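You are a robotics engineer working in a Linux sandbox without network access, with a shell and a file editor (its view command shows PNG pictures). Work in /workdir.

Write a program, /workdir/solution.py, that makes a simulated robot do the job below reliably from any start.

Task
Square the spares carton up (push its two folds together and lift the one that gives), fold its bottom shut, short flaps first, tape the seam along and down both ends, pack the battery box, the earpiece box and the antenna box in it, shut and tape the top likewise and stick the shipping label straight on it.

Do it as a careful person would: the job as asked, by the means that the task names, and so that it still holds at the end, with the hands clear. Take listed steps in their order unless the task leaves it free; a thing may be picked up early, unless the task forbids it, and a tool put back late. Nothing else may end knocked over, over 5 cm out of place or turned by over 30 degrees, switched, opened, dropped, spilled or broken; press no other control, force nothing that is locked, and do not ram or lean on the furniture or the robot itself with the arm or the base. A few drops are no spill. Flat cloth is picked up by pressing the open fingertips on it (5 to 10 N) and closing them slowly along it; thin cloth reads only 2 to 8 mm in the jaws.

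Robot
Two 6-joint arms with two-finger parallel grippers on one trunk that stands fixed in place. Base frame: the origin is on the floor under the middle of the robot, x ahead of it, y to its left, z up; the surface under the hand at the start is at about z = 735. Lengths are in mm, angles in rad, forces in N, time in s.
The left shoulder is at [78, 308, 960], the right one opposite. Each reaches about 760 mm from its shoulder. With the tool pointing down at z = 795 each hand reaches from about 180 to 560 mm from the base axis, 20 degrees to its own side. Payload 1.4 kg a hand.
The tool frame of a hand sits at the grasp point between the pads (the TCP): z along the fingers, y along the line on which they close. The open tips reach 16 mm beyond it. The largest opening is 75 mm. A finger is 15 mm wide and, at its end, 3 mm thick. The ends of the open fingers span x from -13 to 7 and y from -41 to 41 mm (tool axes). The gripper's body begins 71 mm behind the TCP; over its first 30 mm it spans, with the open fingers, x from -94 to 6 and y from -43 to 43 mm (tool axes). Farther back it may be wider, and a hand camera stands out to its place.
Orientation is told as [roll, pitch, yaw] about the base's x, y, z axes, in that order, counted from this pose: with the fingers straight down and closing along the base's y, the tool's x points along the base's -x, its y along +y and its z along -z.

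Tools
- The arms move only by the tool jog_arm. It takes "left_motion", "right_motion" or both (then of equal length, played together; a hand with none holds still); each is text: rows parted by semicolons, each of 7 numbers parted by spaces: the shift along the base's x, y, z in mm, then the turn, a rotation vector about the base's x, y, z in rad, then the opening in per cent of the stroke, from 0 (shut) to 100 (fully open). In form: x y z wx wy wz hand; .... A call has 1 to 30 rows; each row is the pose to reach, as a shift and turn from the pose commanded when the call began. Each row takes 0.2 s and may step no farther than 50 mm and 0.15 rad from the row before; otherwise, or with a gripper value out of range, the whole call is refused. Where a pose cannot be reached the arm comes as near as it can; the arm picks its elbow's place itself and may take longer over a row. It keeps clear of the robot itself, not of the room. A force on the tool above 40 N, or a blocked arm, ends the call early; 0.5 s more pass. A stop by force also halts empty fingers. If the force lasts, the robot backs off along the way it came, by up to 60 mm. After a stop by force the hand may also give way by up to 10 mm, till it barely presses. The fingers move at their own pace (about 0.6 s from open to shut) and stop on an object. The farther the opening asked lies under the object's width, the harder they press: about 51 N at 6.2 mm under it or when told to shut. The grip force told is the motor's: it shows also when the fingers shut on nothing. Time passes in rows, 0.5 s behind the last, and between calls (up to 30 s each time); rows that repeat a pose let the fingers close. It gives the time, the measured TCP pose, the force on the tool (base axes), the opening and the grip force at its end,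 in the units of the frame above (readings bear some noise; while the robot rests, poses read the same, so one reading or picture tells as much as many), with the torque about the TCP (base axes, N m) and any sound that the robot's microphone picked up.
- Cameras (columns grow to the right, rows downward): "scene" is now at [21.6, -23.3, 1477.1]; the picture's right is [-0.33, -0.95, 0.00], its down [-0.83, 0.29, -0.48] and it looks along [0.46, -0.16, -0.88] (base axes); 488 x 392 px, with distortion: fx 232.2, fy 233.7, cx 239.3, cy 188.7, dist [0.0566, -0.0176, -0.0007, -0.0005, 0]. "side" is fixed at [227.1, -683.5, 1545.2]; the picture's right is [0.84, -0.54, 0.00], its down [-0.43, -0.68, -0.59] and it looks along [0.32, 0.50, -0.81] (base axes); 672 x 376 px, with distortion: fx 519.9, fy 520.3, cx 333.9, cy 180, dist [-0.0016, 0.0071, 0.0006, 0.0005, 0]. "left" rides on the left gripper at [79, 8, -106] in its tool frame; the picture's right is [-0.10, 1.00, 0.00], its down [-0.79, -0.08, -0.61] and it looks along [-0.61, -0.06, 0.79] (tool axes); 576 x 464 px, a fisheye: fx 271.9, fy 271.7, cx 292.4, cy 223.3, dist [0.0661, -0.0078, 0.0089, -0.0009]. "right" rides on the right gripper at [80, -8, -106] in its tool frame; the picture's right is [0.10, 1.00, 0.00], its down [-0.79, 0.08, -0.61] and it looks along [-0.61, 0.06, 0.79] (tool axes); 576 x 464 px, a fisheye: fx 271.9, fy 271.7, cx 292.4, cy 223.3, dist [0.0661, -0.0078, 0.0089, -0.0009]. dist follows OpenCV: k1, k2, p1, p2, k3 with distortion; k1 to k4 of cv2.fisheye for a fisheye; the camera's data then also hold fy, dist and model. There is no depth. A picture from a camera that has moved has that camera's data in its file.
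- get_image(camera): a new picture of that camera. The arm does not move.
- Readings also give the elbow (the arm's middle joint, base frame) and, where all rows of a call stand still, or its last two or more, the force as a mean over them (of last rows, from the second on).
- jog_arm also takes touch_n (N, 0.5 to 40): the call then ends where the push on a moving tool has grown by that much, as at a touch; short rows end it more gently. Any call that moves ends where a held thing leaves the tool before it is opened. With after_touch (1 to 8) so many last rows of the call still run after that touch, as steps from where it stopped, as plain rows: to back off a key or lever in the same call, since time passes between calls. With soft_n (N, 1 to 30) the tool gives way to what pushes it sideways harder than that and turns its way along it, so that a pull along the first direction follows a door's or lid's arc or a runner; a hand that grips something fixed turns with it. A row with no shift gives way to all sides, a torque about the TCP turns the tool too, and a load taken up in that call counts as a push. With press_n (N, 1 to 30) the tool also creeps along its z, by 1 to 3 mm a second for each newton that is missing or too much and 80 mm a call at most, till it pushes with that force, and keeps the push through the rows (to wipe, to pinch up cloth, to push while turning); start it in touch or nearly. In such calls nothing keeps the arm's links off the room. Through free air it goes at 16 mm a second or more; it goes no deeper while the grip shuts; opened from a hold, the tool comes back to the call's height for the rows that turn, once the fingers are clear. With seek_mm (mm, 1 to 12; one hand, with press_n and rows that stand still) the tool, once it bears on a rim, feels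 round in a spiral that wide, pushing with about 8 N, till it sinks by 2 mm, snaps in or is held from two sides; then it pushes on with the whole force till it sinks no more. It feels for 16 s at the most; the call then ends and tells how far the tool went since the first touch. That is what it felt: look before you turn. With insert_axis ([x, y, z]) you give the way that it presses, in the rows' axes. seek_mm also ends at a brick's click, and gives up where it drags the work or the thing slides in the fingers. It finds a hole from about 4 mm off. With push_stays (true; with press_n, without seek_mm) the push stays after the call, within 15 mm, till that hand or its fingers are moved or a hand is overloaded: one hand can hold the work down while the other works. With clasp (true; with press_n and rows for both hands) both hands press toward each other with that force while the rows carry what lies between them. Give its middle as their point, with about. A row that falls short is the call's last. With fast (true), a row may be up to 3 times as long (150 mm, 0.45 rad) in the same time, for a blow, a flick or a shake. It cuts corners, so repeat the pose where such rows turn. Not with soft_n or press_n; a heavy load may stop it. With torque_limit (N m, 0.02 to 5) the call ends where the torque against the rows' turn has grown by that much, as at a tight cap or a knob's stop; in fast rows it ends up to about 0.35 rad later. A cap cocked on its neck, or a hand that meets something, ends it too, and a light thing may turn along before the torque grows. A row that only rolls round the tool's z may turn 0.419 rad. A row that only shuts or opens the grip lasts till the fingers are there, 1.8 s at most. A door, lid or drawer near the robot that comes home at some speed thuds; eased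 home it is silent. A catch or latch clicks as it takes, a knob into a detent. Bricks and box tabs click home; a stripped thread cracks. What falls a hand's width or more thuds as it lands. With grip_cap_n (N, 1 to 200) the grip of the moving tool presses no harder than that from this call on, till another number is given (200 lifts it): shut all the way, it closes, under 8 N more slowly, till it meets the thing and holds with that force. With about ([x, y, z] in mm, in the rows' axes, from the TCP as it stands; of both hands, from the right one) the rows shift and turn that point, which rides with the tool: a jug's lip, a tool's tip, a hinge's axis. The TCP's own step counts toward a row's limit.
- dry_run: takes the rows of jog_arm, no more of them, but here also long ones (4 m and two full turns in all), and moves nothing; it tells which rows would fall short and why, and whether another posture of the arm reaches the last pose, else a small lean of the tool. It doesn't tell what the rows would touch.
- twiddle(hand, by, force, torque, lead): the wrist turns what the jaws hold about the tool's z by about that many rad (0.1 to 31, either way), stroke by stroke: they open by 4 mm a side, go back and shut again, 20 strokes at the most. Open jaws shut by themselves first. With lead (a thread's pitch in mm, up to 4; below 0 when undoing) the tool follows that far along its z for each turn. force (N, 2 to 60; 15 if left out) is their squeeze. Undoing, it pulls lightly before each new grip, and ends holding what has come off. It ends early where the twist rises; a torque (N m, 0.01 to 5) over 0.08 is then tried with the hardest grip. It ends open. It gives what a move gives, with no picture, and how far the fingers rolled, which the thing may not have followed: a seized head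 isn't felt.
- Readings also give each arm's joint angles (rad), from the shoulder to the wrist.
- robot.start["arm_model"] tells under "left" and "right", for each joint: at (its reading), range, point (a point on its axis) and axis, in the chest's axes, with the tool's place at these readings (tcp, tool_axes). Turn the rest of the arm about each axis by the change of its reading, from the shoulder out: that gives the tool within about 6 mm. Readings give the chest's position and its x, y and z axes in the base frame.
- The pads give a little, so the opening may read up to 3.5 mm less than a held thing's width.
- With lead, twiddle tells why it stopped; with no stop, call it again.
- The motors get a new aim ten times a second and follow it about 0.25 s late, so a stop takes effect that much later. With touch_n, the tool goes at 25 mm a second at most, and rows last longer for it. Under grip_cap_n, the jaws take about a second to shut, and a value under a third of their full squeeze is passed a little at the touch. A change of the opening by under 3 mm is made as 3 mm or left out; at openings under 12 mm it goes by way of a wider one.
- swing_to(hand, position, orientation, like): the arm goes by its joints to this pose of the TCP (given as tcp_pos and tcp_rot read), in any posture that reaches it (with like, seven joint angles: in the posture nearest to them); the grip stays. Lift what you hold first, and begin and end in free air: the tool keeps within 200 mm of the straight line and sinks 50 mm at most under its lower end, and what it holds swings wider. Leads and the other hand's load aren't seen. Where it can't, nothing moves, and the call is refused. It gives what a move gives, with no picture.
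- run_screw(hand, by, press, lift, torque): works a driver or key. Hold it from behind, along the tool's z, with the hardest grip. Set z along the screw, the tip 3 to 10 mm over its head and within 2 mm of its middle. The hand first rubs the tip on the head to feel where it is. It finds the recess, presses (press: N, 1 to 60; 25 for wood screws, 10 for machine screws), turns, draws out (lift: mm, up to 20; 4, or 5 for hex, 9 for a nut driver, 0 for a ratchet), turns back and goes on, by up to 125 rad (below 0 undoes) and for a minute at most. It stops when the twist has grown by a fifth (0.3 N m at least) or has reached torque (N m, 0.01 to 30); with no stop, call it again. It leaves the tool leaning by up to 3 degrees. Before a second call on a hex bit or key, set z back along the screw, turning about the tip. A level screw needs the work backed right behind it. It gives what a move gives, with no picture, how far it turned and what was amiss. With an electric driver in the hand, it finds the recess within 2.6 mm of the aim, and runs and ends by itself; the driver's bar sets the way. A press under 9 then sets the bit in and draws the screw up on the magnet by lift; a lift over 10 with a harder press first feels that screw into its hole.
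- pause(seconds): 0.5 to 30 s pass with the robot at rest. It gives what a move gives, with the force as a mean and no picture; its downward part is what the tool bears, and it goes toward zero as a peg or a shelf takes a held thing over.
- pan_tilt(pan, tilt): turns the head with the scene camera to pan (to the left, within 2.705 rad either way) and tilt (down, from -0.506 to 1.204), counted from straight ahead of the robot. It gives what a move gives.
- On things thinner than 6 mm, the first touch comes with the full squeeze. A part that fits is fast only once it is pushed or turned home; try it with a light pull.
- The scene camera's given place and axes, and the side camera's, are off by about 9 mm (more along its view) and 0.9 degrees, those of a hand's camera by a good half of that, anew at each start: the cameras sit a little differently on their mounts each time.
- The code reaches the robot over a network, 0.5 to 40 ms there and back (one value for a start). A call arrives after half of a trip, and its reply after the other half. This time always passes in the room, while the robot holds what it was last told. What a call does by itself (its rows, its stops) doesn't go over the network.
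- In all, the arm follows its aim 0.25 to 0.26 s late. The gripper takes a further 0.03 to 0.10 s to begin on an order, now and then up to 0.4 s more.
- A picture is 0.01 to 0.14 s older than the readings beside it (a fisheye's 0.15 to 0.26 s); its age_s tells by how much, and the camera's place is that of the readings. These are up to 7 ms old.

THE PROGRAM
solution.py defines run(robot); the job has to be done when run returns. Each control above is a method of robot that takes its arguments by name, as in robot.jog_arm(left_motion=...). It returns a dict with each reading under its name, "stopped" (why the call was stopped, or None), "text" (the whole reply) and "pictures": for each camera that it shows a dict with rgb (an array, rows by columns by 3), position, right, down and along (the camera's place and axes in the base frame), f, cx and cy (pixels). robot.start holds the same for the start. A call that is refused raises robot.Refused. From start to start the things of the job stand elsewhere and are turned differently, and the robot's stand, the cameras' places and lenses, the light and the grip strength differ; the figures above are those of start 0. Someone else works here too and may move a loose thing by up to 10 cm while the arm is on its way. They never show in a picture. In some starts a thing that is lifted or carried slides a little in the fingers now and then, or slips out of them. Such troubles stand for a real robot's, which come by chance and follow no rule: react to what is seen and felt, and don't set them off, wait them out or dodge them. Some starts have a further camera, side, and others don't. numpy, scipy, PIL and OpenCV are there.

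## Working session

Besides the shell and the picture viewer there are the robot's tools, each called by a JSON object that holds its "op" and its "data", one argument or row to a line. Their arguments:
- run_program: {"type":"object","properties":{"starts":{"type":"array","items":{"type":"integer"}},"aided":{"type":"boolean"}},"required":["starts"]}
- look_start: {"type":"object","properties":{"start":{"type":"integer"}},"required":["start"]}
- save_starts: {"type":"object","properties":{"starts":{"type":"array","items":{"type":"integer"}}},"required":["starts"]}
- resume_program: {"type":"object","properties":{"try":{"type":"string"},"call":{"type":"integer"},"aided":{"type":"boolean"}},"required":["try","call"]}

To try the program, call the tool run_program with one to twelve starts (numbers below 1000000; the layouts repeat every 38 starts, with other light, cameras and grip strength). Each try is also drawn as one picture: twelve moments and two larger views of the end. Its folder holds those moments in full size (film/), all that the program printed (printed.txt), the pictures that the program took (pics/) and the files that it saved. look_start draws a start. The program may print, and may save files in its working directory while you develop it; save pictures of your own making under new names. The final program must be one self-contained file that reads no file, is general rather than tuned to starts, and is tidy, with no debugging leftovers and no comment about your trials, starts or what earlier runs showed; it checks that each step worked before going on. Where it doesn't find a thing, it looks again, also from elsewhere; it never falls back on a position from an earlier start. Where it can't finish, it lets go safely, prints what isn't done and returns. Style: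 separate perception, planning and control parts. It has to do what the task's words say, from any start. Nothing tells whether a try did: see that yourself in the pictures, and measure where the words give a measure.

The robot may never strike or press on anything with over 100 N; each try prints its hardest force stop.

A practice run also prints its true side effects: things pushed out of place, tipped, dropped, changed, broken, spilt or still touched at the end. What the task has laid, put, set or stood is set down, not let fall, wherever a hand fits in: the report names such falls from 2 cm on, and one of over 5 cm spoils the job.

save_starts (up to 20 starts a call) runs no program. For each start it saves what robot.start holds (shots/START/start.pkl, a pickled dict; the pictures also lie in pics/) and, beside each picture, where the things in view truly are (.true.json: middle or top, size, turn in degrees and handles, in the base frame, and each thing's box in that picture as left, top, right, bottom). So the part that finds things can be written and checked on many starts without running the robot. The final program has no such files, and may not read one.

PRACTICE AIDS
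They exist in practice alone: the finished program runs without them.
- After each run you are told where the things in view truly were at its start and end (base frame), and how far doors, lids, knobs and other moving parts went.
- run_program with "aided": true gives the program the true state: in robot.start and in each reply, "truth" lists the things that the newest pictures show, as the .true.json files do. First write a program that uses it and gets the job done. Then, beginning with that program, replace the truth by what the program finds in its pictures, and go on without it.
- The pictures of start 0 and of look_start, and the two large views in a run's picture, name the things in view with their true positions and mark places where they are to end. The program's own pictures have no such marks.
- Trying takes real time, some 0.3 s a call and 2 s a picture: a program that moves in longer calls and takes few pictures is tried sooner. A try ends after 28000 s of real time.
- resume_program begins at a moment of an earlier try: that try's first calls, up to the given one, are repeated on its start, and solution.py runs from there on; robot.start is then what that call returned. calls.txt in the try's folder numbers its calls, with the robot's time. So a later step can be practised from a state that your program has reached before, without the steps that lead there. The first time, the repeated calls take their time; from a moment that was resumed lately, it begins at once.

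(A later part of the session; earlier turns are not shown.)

```bash
cd /workdir; sed -n 420,780p src/planning.py
```

```text
def side_holding_way(carton, obstacles):
    """Shut fingers bear on the back of the top, so that the carton stands the roller's push on its left end."""
    along, tilt, toward = grid((-45, -30, -10, 10, 40), (60, 70, 78), range(-120, -30, 10))
    return holding_way(carton, np.c_[along, 0 * along + 66, 0 * along + 10], attitude(tilt, toward), 0, TAPING[6:],
                       obstacles, -np.abs(along + 30) / 200)


def taping_ways(carton, obstacles):
    return (way(carton, obstacles) for way in (taping_way, seam_holding_way, side_holding_way))


# ----------------------------------------------------------------------------------------------------------------------
# Turning the carton over

TALL_HALF = vec(HALF_LONG, HALF_WIDE, 92.5)             # with one end's flaps folded and the other's straight
CLASP = vec(0, -66, 72.5)                               # from its middle to the line that the fingertips clasp
ROLLING = (  # the roll, the share of the way, the shift along b, the height over the table, the downward push
    (0, 0, 0, 0, 0), (12, 0, 0, 0, 0), (25, 0, 0, 0, 0), (40, 0.2, 0, 3, 0), (56, 0.6, 0, 14, 0), (56, 1, -40, 10, 0),
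    (57, 1, -35, 0, 0), (66, 1, -5, 0, 0), (78, 1, 5, 0, 0.5), (90, 1, 0, 0, 1.5), (90, 1, 0, 0, 4), (100, 1, 27, 0, 4),
    (110, 1, 54, 0, 4), (120, 1, 80, 0, 3), (135, 1, 112, 0, 1), (150, 1, 132, 0, 0), (165, 1, 142, 0, 0),
    (180, 1, 144, 0, 0.5))
ON_SIDE = 9                                             # at this row the carton lies on its side
HAND_CORNERS = np.c_[np.r_[grid((-94, -44, 6), (-43, 43), (-71, -101)).T, vec((99, 0, -106), (79, -25, -100), (79, 25, -100))],
                     np.zeros(15)]


def rolling_blocks(carton, goal):
    """The carton at each row of ROLLING."""
    start, end = carton.at(0, CLASP[1]) * vec(1, 1, 0), goal.at(0, -85) * vec(1, 1, 0)
    blocks = []
    for roll, share, shift, up, _ in ROLLING:
        axes = carton.toward(goal, share).R @ rx(-roll)
        height = TABLE + up + np.abs(axes[2]) @ TALL_HALF
        clasped = start + (end - start) * share + shift * goal.b
        blocks.append(Block((clasped - axes @ CLASP) * vec(1, 1, 0) + height * EZ, axes, TALL_HALF))
    return blocks


def clasping_way(hand, blocks, obstacles):
    """Shut fingers press on an end wall with their flank, which grips, while the carton rolls between them."""
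    inward = TOWARD_MIDDLE[hand] * EX
    pitch, reach, roll = grid(range(-90, 91, 6), (0.48, 0.53, 0.58, 0.63), (-20, -10, 0, 10, 20, 160, 170, 180, 190, 200))
    held = rx(pitch) @ attitude(np.degrees(np.arcsin(reach)), heading(inward), roll + 90)
    held = held[(np.abs(inward @ held)[:, 1] > 0.77) | (held[:, 2, 2] < -0.75)]
    R = np.stack([frame(EZ, block.R[:, 0]) @ held for block in blocks])
    p = np.array([block.middle + block.R @ (CLASP - 126 * inward) for block in blocks])[:, None] - 13 * R[..., 2]
    limit = [2 * room_ease(p[i, :, None], R[i, :, None], HAND_CORNERS, [block]) for i, block in enumerate(blocks)]
    return gliding_way(hand, p, R, lowered(obstacles, 12), np.array(limit))


# ----------------------------------------------------------------------------------------------------------------------
# Packing

GRASP_TILT, ENTRY_TILT, GRIP_HEIGHT = 33.0, 48.0, 11.0
FROM_END, NEAREST = 15.0, 52.0      # the fingertips from a box's end; along the carton, with room for the hand's camera
LANES = {'battery box': -34.0, 'earpiece box': 34.0, 'antenna box': 0.0}        # across the carton


def box_grasps(box, spots, askew=0, tilt=GRASP_TILT):
    """For each spot of the box, two ways round: the poses over it and on it, as (2 n, 2, 3) and (2 n, 2, 3, 3)."""
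    spots = (spots[:, None] + vec((0, 0, 0), (0, 0, 180))).reshape(-1, 3)
    tips = at_spots(spots, grid([box.size[0] / 2 - FROM_END], [0], GRIP_HEIGHT + vec(70, 0)).T)
    R = np.repeat(attitude(tilt, spots[:, 2] + askew)[:, None], 2, 1)
    return tips - TIP * R[..., 2], R


def grasping_way(box, obstacles):
    """The hold for packing. If the fingers have to come askew, the box turns as they shut."""
    ways = (best_way('left', *box_grasps(box, box.spot[None], *hold), tool_balls(box.opening), lowered(obstacles, 14))
            for hold in product((0, -8, 8, -16, 16), GRASP_TILT + vec(0, 6, 12)))
    return max(ways, key=lambda way: min(way.score, 0.15))


def packing_aim(carton, along, across, z, grip=None, push=None):
    """The left fingertips in or over the open carton; the hand is steep inside it and tilts to reach high over it."""
    R = carton.R @ attitude(np.interp(z, (800, 965), (GRASP_TILT, ENTRY_TILT)), 0)
    return tip_aim(carton.at(along, across, z - carton.rim), R, grip, push)


def packing_way(carton, obstacles):
    stations = ((55, 0, 965), (55, 0, 880), (55, 0, 800), (55, -34, 755), (55, 34, 755))
    return way_through('left', [packing_aim(carton, *s) for s in stations], tool_balls(60), lowered(obstacles, 14))


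# ----------------------------------------------------------------------------------------------------------------------
# Labelling

LABEL_LANE, LABEL_GRIP = 43.0, -40.0                    # across the carton's top; the fingertips along the label
PEELING = (  # the fingertips along the label and above it, and the change of the hand's tilt
    (-85, 5, 0), (-60, -4, 0), (LABEL_GRIP, -4, 0), (-55, -1, -1), (-80, 4, -4), (-110, 11, -7), (-140, 26, -10),
    (-140, 96, -10))
LAYING = (  # the fingertips along the carton and above its rim, and the hand's tilt
    (-30, 110, 72), (-30, 65, 72), (-33, 50, 72), (-37, 35, 70), (-40, 22, 66), (LABEL_GRIP, 12, 62),
    (LABEL_GRIP, 16, 62), (-62, 21, 62), (-120, 36, 62))


def labelling_ways(feeder, carton, obstacles):
    """The ways through PEELING and LAYING for one hold on the label, with the jaws closing up and down."""
    ways = []
    for tilt, askew, roll in product((70, 75, 80), (0, -12, 12, -24, 24, -36, 36), (90, -90)):
        along, up, change = np.transpose(PEELING)
        tips = feeder.world(np.c_[along, 0 * along, FEEDER_TOP - TABLE + up])[None]
        R = feeder.R @ attitude(tilt + change, askew, roll)
        peeling = tip_way('left', tips, R, tool_balls(30), obstacles + [carton.body()])
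        along, up, tilts = np.transpose(LAYING)
        tips = carton.world(np.c_[along, 0 * along + LABEL_LANE, up])[None]
        laying = tip_way('left', tips, carton.R @ attitude(tilts, askew, roll), SHUT_HAND, obstacles + feeder.blocks())
        liking = min(peeling.score, laying.score, 0.5) - abs(askew) / 200 - (tilt - 70) / 100 + 0.01 * (roll > 0)
        ways.append((liking, peeling, laying))
    return max(ways, key=lambda way: way[0])[1:]


# ======================================================================================================================
# Planning: where on the table each step is done
# ======================================================================================================================


def choose(candidates, scores):
    """The first candidate whose scores are all good enough, or else the one whose worst score is best."""
    best, best_score = None, -np.inf
    for candidate in candidates:
        score = ENOUGH
        for part in scores(candidate):
            score = min(score, part)
            if score <= best_score:
                break
        else:
            best, best_score = candidate, score
            if score >= ENOUGH:
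                break
    return best


def around(thing, xs, ys, yaws, weight=5.0):
    """The thing with these shifts and turns, the least changed first."""
    changes = sorted(product(xs, ys, yaws), key=lambda change: norm(vec(*change) * vec(1, 1, weight)))
    return [replace(thing, x=thing.x + x, y=thing.y + y, yaw=thing.yaw + yaw) for x, y, yaw in changes]


def room(things, blocks):
    """The least gap between these things and the blocks."""
    points = np.concatenate([outline(thing.faces()) for thing in things])
    return min((block.gap(points).min() for block in blocks), default=999.0)


def swept(*stops):
    return [a.toward(b, share) for a, b in zip(stops, stops[1:]) for share in (0.25, 0.5, 0.75, 1)]


class Layout:
    """The spots for the steps, chosen for the arms' reach and for the things that must stay where they are."""

    def __init__(self, table, fixed, gun, flat):
        self.table, self.fixed, self.home, self.start = table, fixed, gun, flat
        self.back = choose(around(gun, (0, -12, -24), (0, 8, 16), (0, -6, -12, -18), 2), self.back_scores)
        shifts = range(-60, 181, 20), range(-20, 221, 20)
        near = around(Gun(table.x + 170, table.y - 890, 42), *shifts, (-9, -5, 0, 8))
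        self.ready = choose(near, self.ready_scores)
        self.aside = choose([self.ready] + around(replace(near[0], yaw=15), *shifts, (-15, 0, 15)), self.aside_scores)
        self.early = fixed + self.aside.blocks()        # what stands about while the carton lies
        usual = Tube(450, min(-110, table.y - 440), -90)
        near = around(usual, range(-45, 121, 15), range(-100, 101, 20), (-10, -5, 0, 10))
        self.flat = choose([flat] * (abs(flat.yaw + 90) < 12) + near, self.flat_scores)
        self.stop = self.next_stop(flat)
        self.fixed = self.early + self.ready.blocks()
        aside = np.clip(table.y - 300, -75, 0)          # where the boxes have little room, the work moves right
        shifts, turns = (range(-40, 121, 20), range(-120, 61, 15)), (-10, -5, 0, 5)
        self.standing = choose(around(Carton(450, -120 + 0.7 * aside, -57), *shifts, turns), self.standing_scores)
        usual = Carton(430, -115, -60, RIM_UPRIGHT)
        self.packing = choose(around(usual, *shifts, (-12, -6, 0, 6, 12)), self.packing_scores)
        self.rolling, self.taping = Carton(460, -120 + 0.7 * aside, -56).shut(), {}
        for rim in (RIM_BOTTOM_UP, RIM_UPRIGHT):
            usual = Carton(490, -145 + 0.5 * aside, -41, rim)
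            near = around(usual, range(-80, 41, 20), range(-100, 61, 20), range(-20, 11, 5))
            self.taping[rim] = choose(near, self.taping_scores)
        self.rolling = choose(around(self.rolling, *shifts, turns), self.rolling_scores)

    @property
    def obstacles(self):
        return self.fixed + self.table.blocks()

    def back_scores(self, gun):
        yield gun_moving_way(gun, gun, self.obstacles).score + 0.15

    def gun_scores(self, gun):
        yield (self.table.inside(gun.at(*Gun.BALANCE)) - 70) / 60
        yield room([self.home.toward(gun, share) for share in (0.5, 1)], self.fixed) / 40
        yield gun_moving_way(gun, gun, self.obstacles).score + 0.1
        yield gun_moving_way(self.back, gun, self.obstacles).score + 0.35

    def ready_scores(self, gun):
        yield gun_way(gun, self.obstacles).score + 0.05
        yield from self.gun_scores(gun)

    def aside_scores(self, gun):
        yield room([gun], self.start.blocks()) / 40
        yield from self.gun_scores(gun)

    def flat_scores(self, tube):
        yield (self.table.inside(np.array([tube.at(-150), tube.at(320)])).min() - 50) / 60
        yield room([tube, replace(tube, angle=135)], self.early) / 40
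        yield squaring_line(tube, self.early + self.table.blocks())[1]
        standing = Carton(max(450, self.table.x + 90), min(-120, tube.y + 30), -57)
        yield tipping_way(tube.shifted((-15, 14)), standing, self.early + self.table.blocks()).score + 0.15

    def carton_scores(self, carton):
        yield (self.table.inside(carton.origin) - 55) / 70
        yield room([carton], self.fixed) / 50

    def short_flap_scores(self, carton):
        yield short_folding_way(replace(carton, right=85, yaw=carton.yaw + 3), 'left', self.obstacles).score + 0.2
        yield short_folding_way(carton, 'right', self.obstacles).score + 0.15

    def standing_scores(self, carton):
        yield from self.carton_scores(carton)
        yield from self.short_flap_scores(carton)
        yield tipping_way(self.flat, carton, self.obstacles).score + 0.2
        yield towing_way(carton, carton, self.obstacles).score

    def taping_scores(self, carton):
        yield from self.carton_scores(carton)
        yield room([carton], self.home.blocks()) / 50
        yield from (way.score + 0.1 for way in taping_ways(carton, self.obstacles))
        yield towing_way(carton, carton, self.obstacles).score + 0.1
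        yield from (long_folding_way(carton, side, self.obstacles).score + 0.15 for side in LONG_FLAPS)

    def packing_scores(self, carton):
        yield from self.carton_scores(carton)
        yield (self.table.inside(carton.at(HALF_LONG, -165)) + 10) / 60
        yield packing_way(carton, self.obstacles).score + 0.1
        yield from self.short_flap_scores(carton)
        blocks = rolling_blocks(Carton(0, 0, 0).put(carton), carton)[5::3]
        yield room(blocks, self.fixed) / 50
        yield from (clasping_way(hand, blocks, self.obstacles).score + 0.2 for hand in HANDS)

    def rolling_scores(self, carton):
        yield from self.carton_scores(carton)
        blocks = rolling_blocks(carton, self.packing)[:6]
        yield room(blocks, self.fixed) / 50
        yield from (clasping_way(hand, blocks[::2], self.obstacles).score + 0.2 for hand in HANDS)
        ways = shut_dragging_ways(self.taping[RIM_BOTTOM_UP], carton, self.obstacles)
        yield from (way.score + 0.2 for way in ways.values())

    def folding(self, carton, boxes):
        """Where to tow the carton so that the right hand can fold its short flaps."""
        def scores(spot):
            yield from self.carton_scores(spot)
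            yield room([spot.body()], boxes) / 20
            yield from self.short_flap_scores(spot)
            yield towing_way(carton, spot, self.obstacles).score + 0.2

        usual = self.standing if carton.rim == RIM_BOTTOM_UP else self.packing
        return choose(around(usual, (-30, -15, 0, 15), (-15, 0, 15, 30), (-4, -8, -12)), scores)

    def filling(self, carton, boxes):
        """Where the carton is to stand so that the left hand can take the first of these boxes and put it in."""
        def hand_scores(spot):
            yield packing_way(spot, self.obstacles).score
            yield grasping_way(boxes[0], others + spot.blocks()).score + 0.3 - min(without_carton, 0.2)

        def scores(spot):
            yield from self.carton_scores(spot)
            yield room([spot.body()], blocks) / 25
            yield from (score + 0.15 for score in hand_scores(spot))
            yield towing_way(carton, spot, self.obstacles).score + 0.3

        blocks = [box.blocks()[0] for box in boxes]
        others = self.obstacles + blocks[1:]
        without_carton = grasping_way(boxes[0], others).score
        if min(hand_scores(carton)) > 0.15:
            return carton
        return choose(around(self.packing, range(-75, 46, 15), range(-75, 76, 15), (-8, 0, 8, 16), 3), scores)

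    def suits(self, flat):
        """Whether the flat carton lies near enough to its spot."""
        return flat.near(self.flat, 10, 4) or flat.near(self.flat, 20, 6) and min(self.flat_scores(flat)) > 0.25

    def suits_taping(self, carton):
        spot = self.taping[carton.rim]
        score = min(way.score for way in taping_ways(carton, self.obstacles))
        return carton.near(spot, 20, 6) or carton.near(spot, 35, 9) and score > 0.15

    def next_stop(self, flat):
        """Where to drag the flat carton next: to its spot, or half way if it would turn far or brush something."""
        def scores(stop):
            yield (self.table.inside(stop.at(Tube.WALL / 2)) - 60) / 60
            yield (room(swept(flat, stop, self.flat), self.early) + 10) / 40

        if abs(wrapped(flat.yaw - self.flat.yaw)) < 45 and room(swept(flat, self.flat), self.early) > 0:
            return self.flat
        return choose(around(flat.toward(self.flat, 0.5), range(-120, 41, 20), range(-60, 91, 30), [0]), scores)

    def keep_out(self, flat):
        """The room that the carton and the left fingers take up low over the table, all through the job."""
        spots = [self.standing, self.taping[RIM_BOTTOM_UP], self.rolling, self.packing, self.taping[RIM_UPRIGHT]]
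        cartons = [carton.body() for carton in [self.standing] + swept(*spots)]
        tubes = [tube.blocks()[0] for tube in swept(self.start, self.stop, self.flat)]
        flat, extra = (flat, 0) if self.suits(flat) else (self.flat, 6)
        leaning = [flat.block((-50, 0, 20), (100, Tube.HALF_DEEP, 20))]
        fingers = [squaring_ways(squaring_line(flat, self.early)[0], [])[0].balls(SHUT_HAND, extra),
                   self.packing.block((-135, 45, -80), (20, 40, 20))]
        return cartons + tubes + leaning + fingers + rolling_blocks(self.rolling, self.packing)[::2]


def box_gaps(box, spots, obstacles):
    """The least gap between the box and the obstacles, for each of its spots (x, y, yaw)."""
    rim = box.local(outline(box.faces()[4:], 5))
    return np.min([obstacle.gap(at_spots(spots, rim)).min(-1) for obstacle in obstacles], 0)


def pair_gaps(box, spots, other, other_spots):
    """The gap between two boxes, for each pair of their spots."""
    rim = at_spots(spots, box.local(outline(box.faces()[4:5], 4))) - at_spots(other_spots, ZERO[None])
    return beyond((rim @ rz(other_spots[..., 2]))[..., :2], other.size[:2] / 2).min(-1)


def parking_ways(box, keep_out, obstacles, layout):
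    """The best ways for a box, with their costs: to a spot out of the way, on the table, within reach and not far."""
    moves = grid(range(-360, 301, 15), range(-120, 301, 15), range(-60, 91, 30)).T
    middles = box.origin + moves * vec(1, 1, 0)
    inside, free = layout.table.inside(middles), np.all([part.gap(middles + 10 * EZ) > 5 for part in keep_out], 0)
    moves, inside = (values[(inside > 28) & free | ~moves.any(-1)] for values in (moves, inside))
    ways, moved = box.spot + moves[:, None] * np.linspace(0.15, 1, 6)[:, None], moves.any(-1)
    gaps, later = box_gaps(box, ways[:, -1], keep_out), lowered(layout.obstacles, 14) + layout.packing.blocks()
    grasp = ease('left', *box_grasps(box, ways[:, -1]), tool_balls(box.opening), later).reshape(-1, 2).max(-1)
    lacks = (np.maximum(14 + 12 * moved - gaps, 0) + 5 * np.maximum(10 - gaps, 0)
             + 100 * np.maximum(0.15 + 0.2 * moved - grasp, 0)
             + moved * (np.maximum(8 - box_gaps(box, ways, obstacles).min(-1), 0) + 0.3 * np.maximum(45 - inside, 0)))
    costs = norm(moves * vec(1, 1, 1.5)) + 100 * moved + 20 * lacks
    best = np.argsort(costs)[:150]
    return ways[best], costs[best]


def parking_moves(boxes, keep_out, obstacles, layout):
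    """The boxes that have to be slid aside, each with its goal, in an order that keeps them off one another."""
    ways, costs = zip(*(parking_ways(box, keep_out, obstacles, layout) for box in boxes))
    moved = [(way[:, -1] != box.spot).any(-1) for box, way in zip(boxes, ways)]

    def spread(values, *axes):
        return np.expand_dims(values.T if axes[0] > axes[-1] else values, tuple(set(range(len(boxes))) - set(axes)))

    def hindrance(i, j):
        """For box i moving before box j."""
        first = pair_gaps(boxes[i], ways[i], boxes[j], boxes[j].spot).min(-1)
        second = pair_gaps(boxes[j], ways[j], boxes[i], ways[i][:, None, -1:])
        wanted = 22 + 10 * (moved[i][:, None] | moved[j])
        lacks = 2 * (np.maximum(8 - first, 0)[:, None] + np.maximum(8 - second.min(-1), 0))
        return spread(20 * (lacks + np.maximum(wanted - second[..., -1], 0)), i, j)

    numbers = range(len(boxes))
    hindrances = {pair: hindrance(*pair) for pair in permutations(numbers, 2)}
    alone = sum(spread(costs[i], i) for i in numbers)
    totals = {order: alone + sum(map(hindrances.get, combinations(order, 2))) for order in permutations(numbers)}
    order = min(totals, key=lambda order: totals[order].min())
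    picks = np.unravel_index(totals[order].argmin(), alone.shape)
    return [(boxes[i], Box(*ways[i][picks[i], -1], boxes[i].name)) for i in order if moved[i][picks[i]]]
```

```bash
cd /workdir; cat src/control.py src/eyes.py
```

```text
from planning import *

# ======================================================================================================================
# Control
# ======================================================================================================================

STIFFNESS = 1000 * vec(80, 80, 80, 10, 10, 10)          # of the joints, in N mm for one rad
MOST_BEND = 0.4                                         # a joint that lags by more counts as blocked
RESTS = {'left': (vec(330, 380, 1000), vec(200, 560, 1000)), 'right': (vec(300, -540, 1000), vec(130, -640, 1000))}


class Load:
    """In tool axes: the point that a hand pushes with, and the balance point, weight and balls of what it holds."""

    def __init__(self, point=ZERO, balance=ZERO, weight=0.0, balls=None):
        self.point, self.balance, self.weight, self.balls = point, balance, weight, balls

    def wrench(self, R, push):
        lift = self.weight * EZ
        return np.r_[push + lift, np.cross(R @ self.point, push) + np.cross(R @ self.balance, lift)]


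class Arms:
    """Moves the arms. Their joints are springs, so a hand exerts a force by being sent beyond where it is to be."""

    def __init__(self, robot):
        self.robot, self.state = robot, robot.start
        self.things, self.sounds, self.unsure = {}, '', set(HANDS)
        self.sent, self.aims, self.loads = {}, {}, dict.fromkeys(HANDS, Load())
        for hand in HANDS:
            self.accept(hand, min(100.0, self.width(hand) / STROKE))

    def accept(self, hand, grip):
        """Takes the place where a hand is for the place where it was sent."""
        self.sent[hand], self.aims[hand] = self.reading(hand), Aim(*self.pose(hand), grip, ZERO)

    def reading(self, hand):
        turn = Rotation.from_euler('xyz', self.state[hand + '_tcp_rot']).as_matrix()
        return vec(*self.state[hand + '_tcp_pos']), turn @ DOWN

    def pose(self, hand):
        return tool_pose(hand, self.joints(hand))

    def point(self, hand, in_tool=TIP * EZ):
        p, R = self.pose(hand)
        return p + R @ in_tool

    def joints(self, hand):
        return true_joints(hand, *self.reading(hand))

    def width(self, hand):
        return self.state[hand + '_width']

    def force(self, hand):
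        """What the hand exerts, by how far its joints are bent."""
        joints, R, load = self.joints(hand), self.pose(hand)[1], self.loads[hand]
        levers = jacobian(hand, joints).T
        torques = STIFFNESS * (true_joints(hand, *self.sent[hand]) - joints) - levers @ load.wrench(R, ZERO)
        levers = levers[:, :3] + np.cross(levers[:, 3:], R @ load.point)
        trust = vec(1, 1, 1, 6, 6, 6)
        return np.linalg.lstsq(levers * trust[:, None], torques * trust, rcond=None)[0]

    def tool(self, hand, grip=None):
        return tool_balls(self.width(hand) / STROKE if grip is None else grip, self.loads[hand].balls)

    def balls(self, hands, extra):
        covers = [arm_balls(hand, self.joints(hand), self.tool(hand)) for hand in hands]
        middles, radii = (np.concatenate(part) for part in zip(*covers))
        return Balls(middles, radii + extra * np.where(radii > 30, 1.5, 1))

    def obstacles(self, *without):
        return [block for name, thing in self.things.items() if name not in without for block in thing.blocks()]

    def around(self, hand, *without):
        """What a hand that works alone has to keep clear of."""
        return self.obstacles(*without) + [self.balls([OTHER[hand]], 15)]

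    def command(self, hand, aim):
        """The pose to send for an aim."""
        joints, margin = solve(hand, aim.p, aim.R)
        if margin < -0.12:
            raise Failed(f'the {hand} hand cannot reach {aim.p.round()}')
        bends = jacobian(hand, joints).T @ self.loads[hand].wrench(aim.R, aim.push) / STIFFNESS
        joints = joints + bends / max(1, np.abs(bends).max() / MOST_BEND)
        motors = np.clip(joints - FLAWS[hand].angles, LOWEST + vec(0, 0, 0.25, 0, 0, 0) + 0.01, HIGHEST - 0.01)
        p, R = tool_pose(hand, motors)
        return p - FLAWS[hand].shift, R

    def call(self, control, **arguments):
        try:
            self.state = getattr(self.robot, control)(**arguments)
        except self.robot.Refused as refusal:
            raise Failed(f'{control} was refused: {refusal}') from refusal
        self.sounds += f" {self.state.get('heard', '')}"

    def pause(self, seconds):
        self.call('pause', seconds=seconds)

    def play(self, aims, **options):
        """Plays lists of aims of equal length, one list for a hand."""
        rows = [{hand: (self.command(hand, aim), aim) for hand, aim in zip(aims, now)} for now in zip(*aims.values())]
        while rows:
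            rows = list(self.bridged(rows))
            rows = rows[self.send(rows[:30], options):]

    def bridged(self, rows):
        """The rows, with more between them where a step would be too long."""
        last = self.sent
        for row in rows:
            parts = 1 + int(max(max(norm(p - last[hand][0]) / 48, norm(rotvec(R @ last[hand][1].T)) / 0.145)
                                for hand, ((p, R), _) in row.items()))
            for part in range(1, parts + 1):
                yield {hand: (between(last[hand], pose, part / parts), aim) for hand, (pose, aim) in row.items()}
            last = {hand: pose for hand, (pose, _) in row.items()}

    def send(self, rows, options):
        """Plays rows and tells how many are done with. A hold that is lost on the way is for the caller to check.

        After a stop, a hand counts as sent to where it was; so does an idle hand that sags then.
        """
        def text(hand, pose, aim):
            p, R = self.sent[hand]
            return ' '.join(f'{number:.4f}' for number in (*pose[0] - p, *rotvec(pose[1] @ R.T), aim.grip))

        motions = {hand + '_motion': '; '.join(text(hand, *row[hand]) for row in rows) for hand in rows[0]}
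        idle = {hand: self.reading(hand) for hand in HANDS if hand not in rows[0]}
        self.call('jog_arm', **motions, **options)
        trouble = self.state['stopped'] or next((key for key in self.state if 'out of reach' in key), None)
        if not trouble:
            for hand, (pose, aim) in rows[-1].items():
                self.sent[hand], self.aims[hand] = pose, aim
            return len(rows)
        number = re.search(r'row (\d+)', trouble)
        done = int(number[1]) if number else 1
        for hand, (_, aim) in rows[done - 1].items():
            self.accept(hand, aim.grip)
        self.sent.update({hand: was for hand, was in idle.items() if norm(self.reading(hand)[0] - was[0]) > 4})
        self.unsure.update(HANDS)
        if 'left the tool' not in trouble:
            raise Failed(f'a move ended early: {trouble}')
        return max(done - 1, 1)

    def go(self, step=25.0, turn=0.1, rise=4.0, cap=None, **hands):
        """Straight moves through aims, for one hand or both in step. step, turn, rise: mm, rad and N for a row."""
        ways = {hand: [way] if isinstance(way, Aim) else list(way) for hand, way in hands.items()}
        rows = {hand: [self.aims[hand]] for hand in ways}
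        for i in range(max(map(len, ways.values()))):
            legs = {hand: (rows[hand][-1], way[min(i, len(way) - 1)].after(rows[hand][-1])) for hand, way in ways.items()}
            count = 1 + int(0.999 * max(max(norm(b.p - a.p) / step, norm(rotvec(b.R @ a.R.T)) / turn,
                                            norm(b.push - a.push) / rise) for a, b in legs.values()))
            for hand, (a, b) in legs.items():
                rows[hand] += [Aim(*between((a.p, a.R), (b.p, b.R), share), b.grip, a.push + (b.push - a.push) * share)
                               for share in np.arange(1, count + 1) / count]
        self.play({hand: aims[1:] for hand, aims in rows.items()}, **({'grip_cap_n': cap} if cap else {}))

    def jaws(self, hand, *grips, cap=None):
        self.go(cap=cap, **{hand: [Aim(grip=grip) for grip in grips]})

    def travel(self, hand, goal, step=45.0, turn=0.14):
        """Takes a hand through free air to an aim, round what stands in the way."""
        last = self.aims[hand]
        goal = replace(goal.after(last), push=ZERO)
        self.command(hand, goal)
        way = route(hand, solve(hand, last.p, last.R)[0], solve(hand, goal.p, goal.R)[0],
                    self.tool(hand, max(last.grip, goal.grip)), self.around(hand))
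        if way is None:
            raise Failed(f'the {hand} arm has no free way to {goal.p.round()}')
        fine = np.vstack([np.linspace(a, b, 60) for a, b in zip(way, way[1:])])
        p, R = tool_pose(hand, fine)
        lengths = np.maximum(norm(np.diff(p, axis=0)) / step, norm(np.diff(R.reshape(-1, 9), axis=0)) / 1.414 / turn)
        passed = np.r_[0, np.cumsum(lengths)]
        marks = np.linspace(0, passed[-1], int(passed[-1]) + 2)[1:]
        joints = np.column_stack([np.interp(marks, passed, angles) for angles in fine.T])
        self.play({hand: [Aim(*tool_pose(hand, row), goal.grip, ZERO) for row in joints]})

    def rest(self, hands=HANDS, wide=False):
        """Takes the hands out of the head camera's view, the one with more room first."""
        def room_of(hand):
            return clearance(hand, self.joints(hand), self.tool(hand), self.obstacles())

        for hand in sorted(hands, key=room_of, reverse=True):
            goal = Aim(RESTS[hand][wide], attitude(20, 0))
            if norm(self.aims[hand].p - goal.p) > 1:
                self.travel(hand, goal)
            if hand in self.unsure:
                p, R = self.command(hand, self.aims[hand])
                self.call('swing_to', hand=hand, position=p.tolist(), like=list(self.state[hand + '_joint angles']),
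                          orientation=Rotation.from_matrix(R @ DOWN).as_euler('xyz').tolist())
                self.sent[hand] = p, R
                self.unsure.remove(hand)

    def at_rest(self, hand):
        return min(norm(self.aims[hand].p - rest) for rest in RESTS[hand]) < 10

    def release(self, hand):
        """Opens a hand where it is, unless it is shut on nothing."""
        if self.width(hand) > 1 and not self.at_rest(hand):
            aim = replace(self.aims[hand], grip=np.clip(self.width(hand) / STROKE + 15, 60, 100))
            self.send([{hand: (self.sent[hand], aim)}] * 3, {'grip_cap_n': 200})

    def draw_back(self, hand):
        """Ends a hand's push, and draws it back and up as far as it can reach."""
        self.loads[hand] = Load()
        if self.at_rest(hand):
            return
        self.go(**{hand: Aim(push=ZERO)})
        for choices in (((45, 10), (30, 0)), ((15, 60), (15, 30))):
            aim = self.aims[hand]
            goals = [aim.p - back * aim.R[:, 2] + up * EZ for back, up in choices]
            goals = [p for p in goals if ease(hand, p[None, None], aim.R[None, None], self.tool(hand), [])[0] > 0]
            if goals:
                self.go(step=15, **{hand: Aim(goals[0])})
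from perception import *
from control import *

# ======================================================================================================================
# Looking
# ======================================================================================================================

GAZES = ((-0.08, 1.15), (-0.4, 1.05), (0.25, 1.1))      # the head's pan and tilt, in rad


class Eyes:
    """Takes pictures and looks for things in them, from other poses if need be."""

    def __init__(self, robot, arms):
        self.robot, self.arms, self.gaze, self.shade = robot, arms, None, None
        self.mounts, self.doubted = {}, {}

    def picture(self, gaze=GAZES[0]):
        if gaze != self.gaze:
            self.arms.call('pan_tilt', pan=gaze[0], tilt=gaze[1])
            self.gaze = gaze
        data = self.robot.get_image(camera='scene')['pictures']['scene']
        picture = Picture(data, self.arms.balls(HANDS, 13), self.mounts.get('scene'), self.shade)
        if self.shade is None:
            self.shade = picture.shade
        return picture

    def hand_picture(self, hand):
        p, R = self.arms.pose(hand)
        data = carried(self.robot.get_image(camera=hand)['pictures'][hand], self.arms.reading(hand), (p, R))
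        fingers = self.arms.tool(hand)[len(HAND_BALLS):]
        return Picture(data, Balls(p + fingers[:, :3] @ R.T, fingers[:, 3]), self.mounts.get(hand))

    def search(self, finder, hands=HANDS):
        """What the finder makes of a picture, with these hands out of the way; None if no view shows it."""
        for wide in (False, True)[:1 + bool(hands)]:
            self.arms.rest(hands, wide)
            for gaze in GAZES:
                found = finder(self.picture(gaze))
                if found is not None:
                    return found
        return None

    def look_at(self, hand, point, outward, distance, aside=0.4):
        """A picture that a hand takes of a point of a surface."""
        way = looking_way(hand, point, outward, self.arms.around(hand), distance, aside)
        self.arms.travel(hand, workable(way, 'take a look').aim(0, 100))
        return self.hand_picture(hand)

    def find(self, name, finder):
        return self.note(name, self.search(finder))

    def note(self, name, thing):
        """Notes where a thing was found, for the arms to keep clear of it."""
        if thing is None:
            raise Failed(f'the {name} was not found')
        self.arms.things[name] = thing
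        return thing

    def calibrate_head(self):
        self.arms.rest()
        mounts = [mount for mount in (find_mount(self.picture(gaze)) for gaze in GAZES[::-1]) if mount]
        if mounts:
            shifts, turns = zip(*mounts)
            self.mounts['scene'] = np.mean(shifts, 0), Rotation.from_matrix(turns).mean().as_matrix()

    def calibrate_arm(self, hand, see_flat):
        """Measures how an arm differs from its readings, by views of the flat carton from its hand."""
        arms, flat, views = self.arms, see_flat(), []
        for aim in viewing_aims(hand, flat, arms.around(hand)):
            with suppress(Failed):
                arms.travel(hand, aim)
                views.append((self.hand_picture(hand), arms.reading(hand)))
        if not see_flat().near(flat, 5, 1.5):
            raise Failed('the carton was moved')
        found = fit_arm(hand, views, flat) if views else None
        if found is None:
            raise Failed(f'the {hand} arm could not be measured')
        FLAWS[hand], self.mounts[hand] = found
        arms.aims[hand] = Aim(*arms.pose(hand)).after(arms.aims[hand])

    def confirm(self, name, hand=None):
        """With a hand about to take it: makes sure that nobody has moved a thing, unless a new look has shown that."""
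        thing, doubted = self.arms.things[name], self.doubted.pop(name, None)
        if doubted and doubted.near(thing, 15, 10):
            return
        if has_moved(self.hand_picture(hand) if hand else self.picture(), thing, self.arms.things['table']):
            self.doubted[name] = thing
            raise Failed(f'the {name} is not where it was')
```

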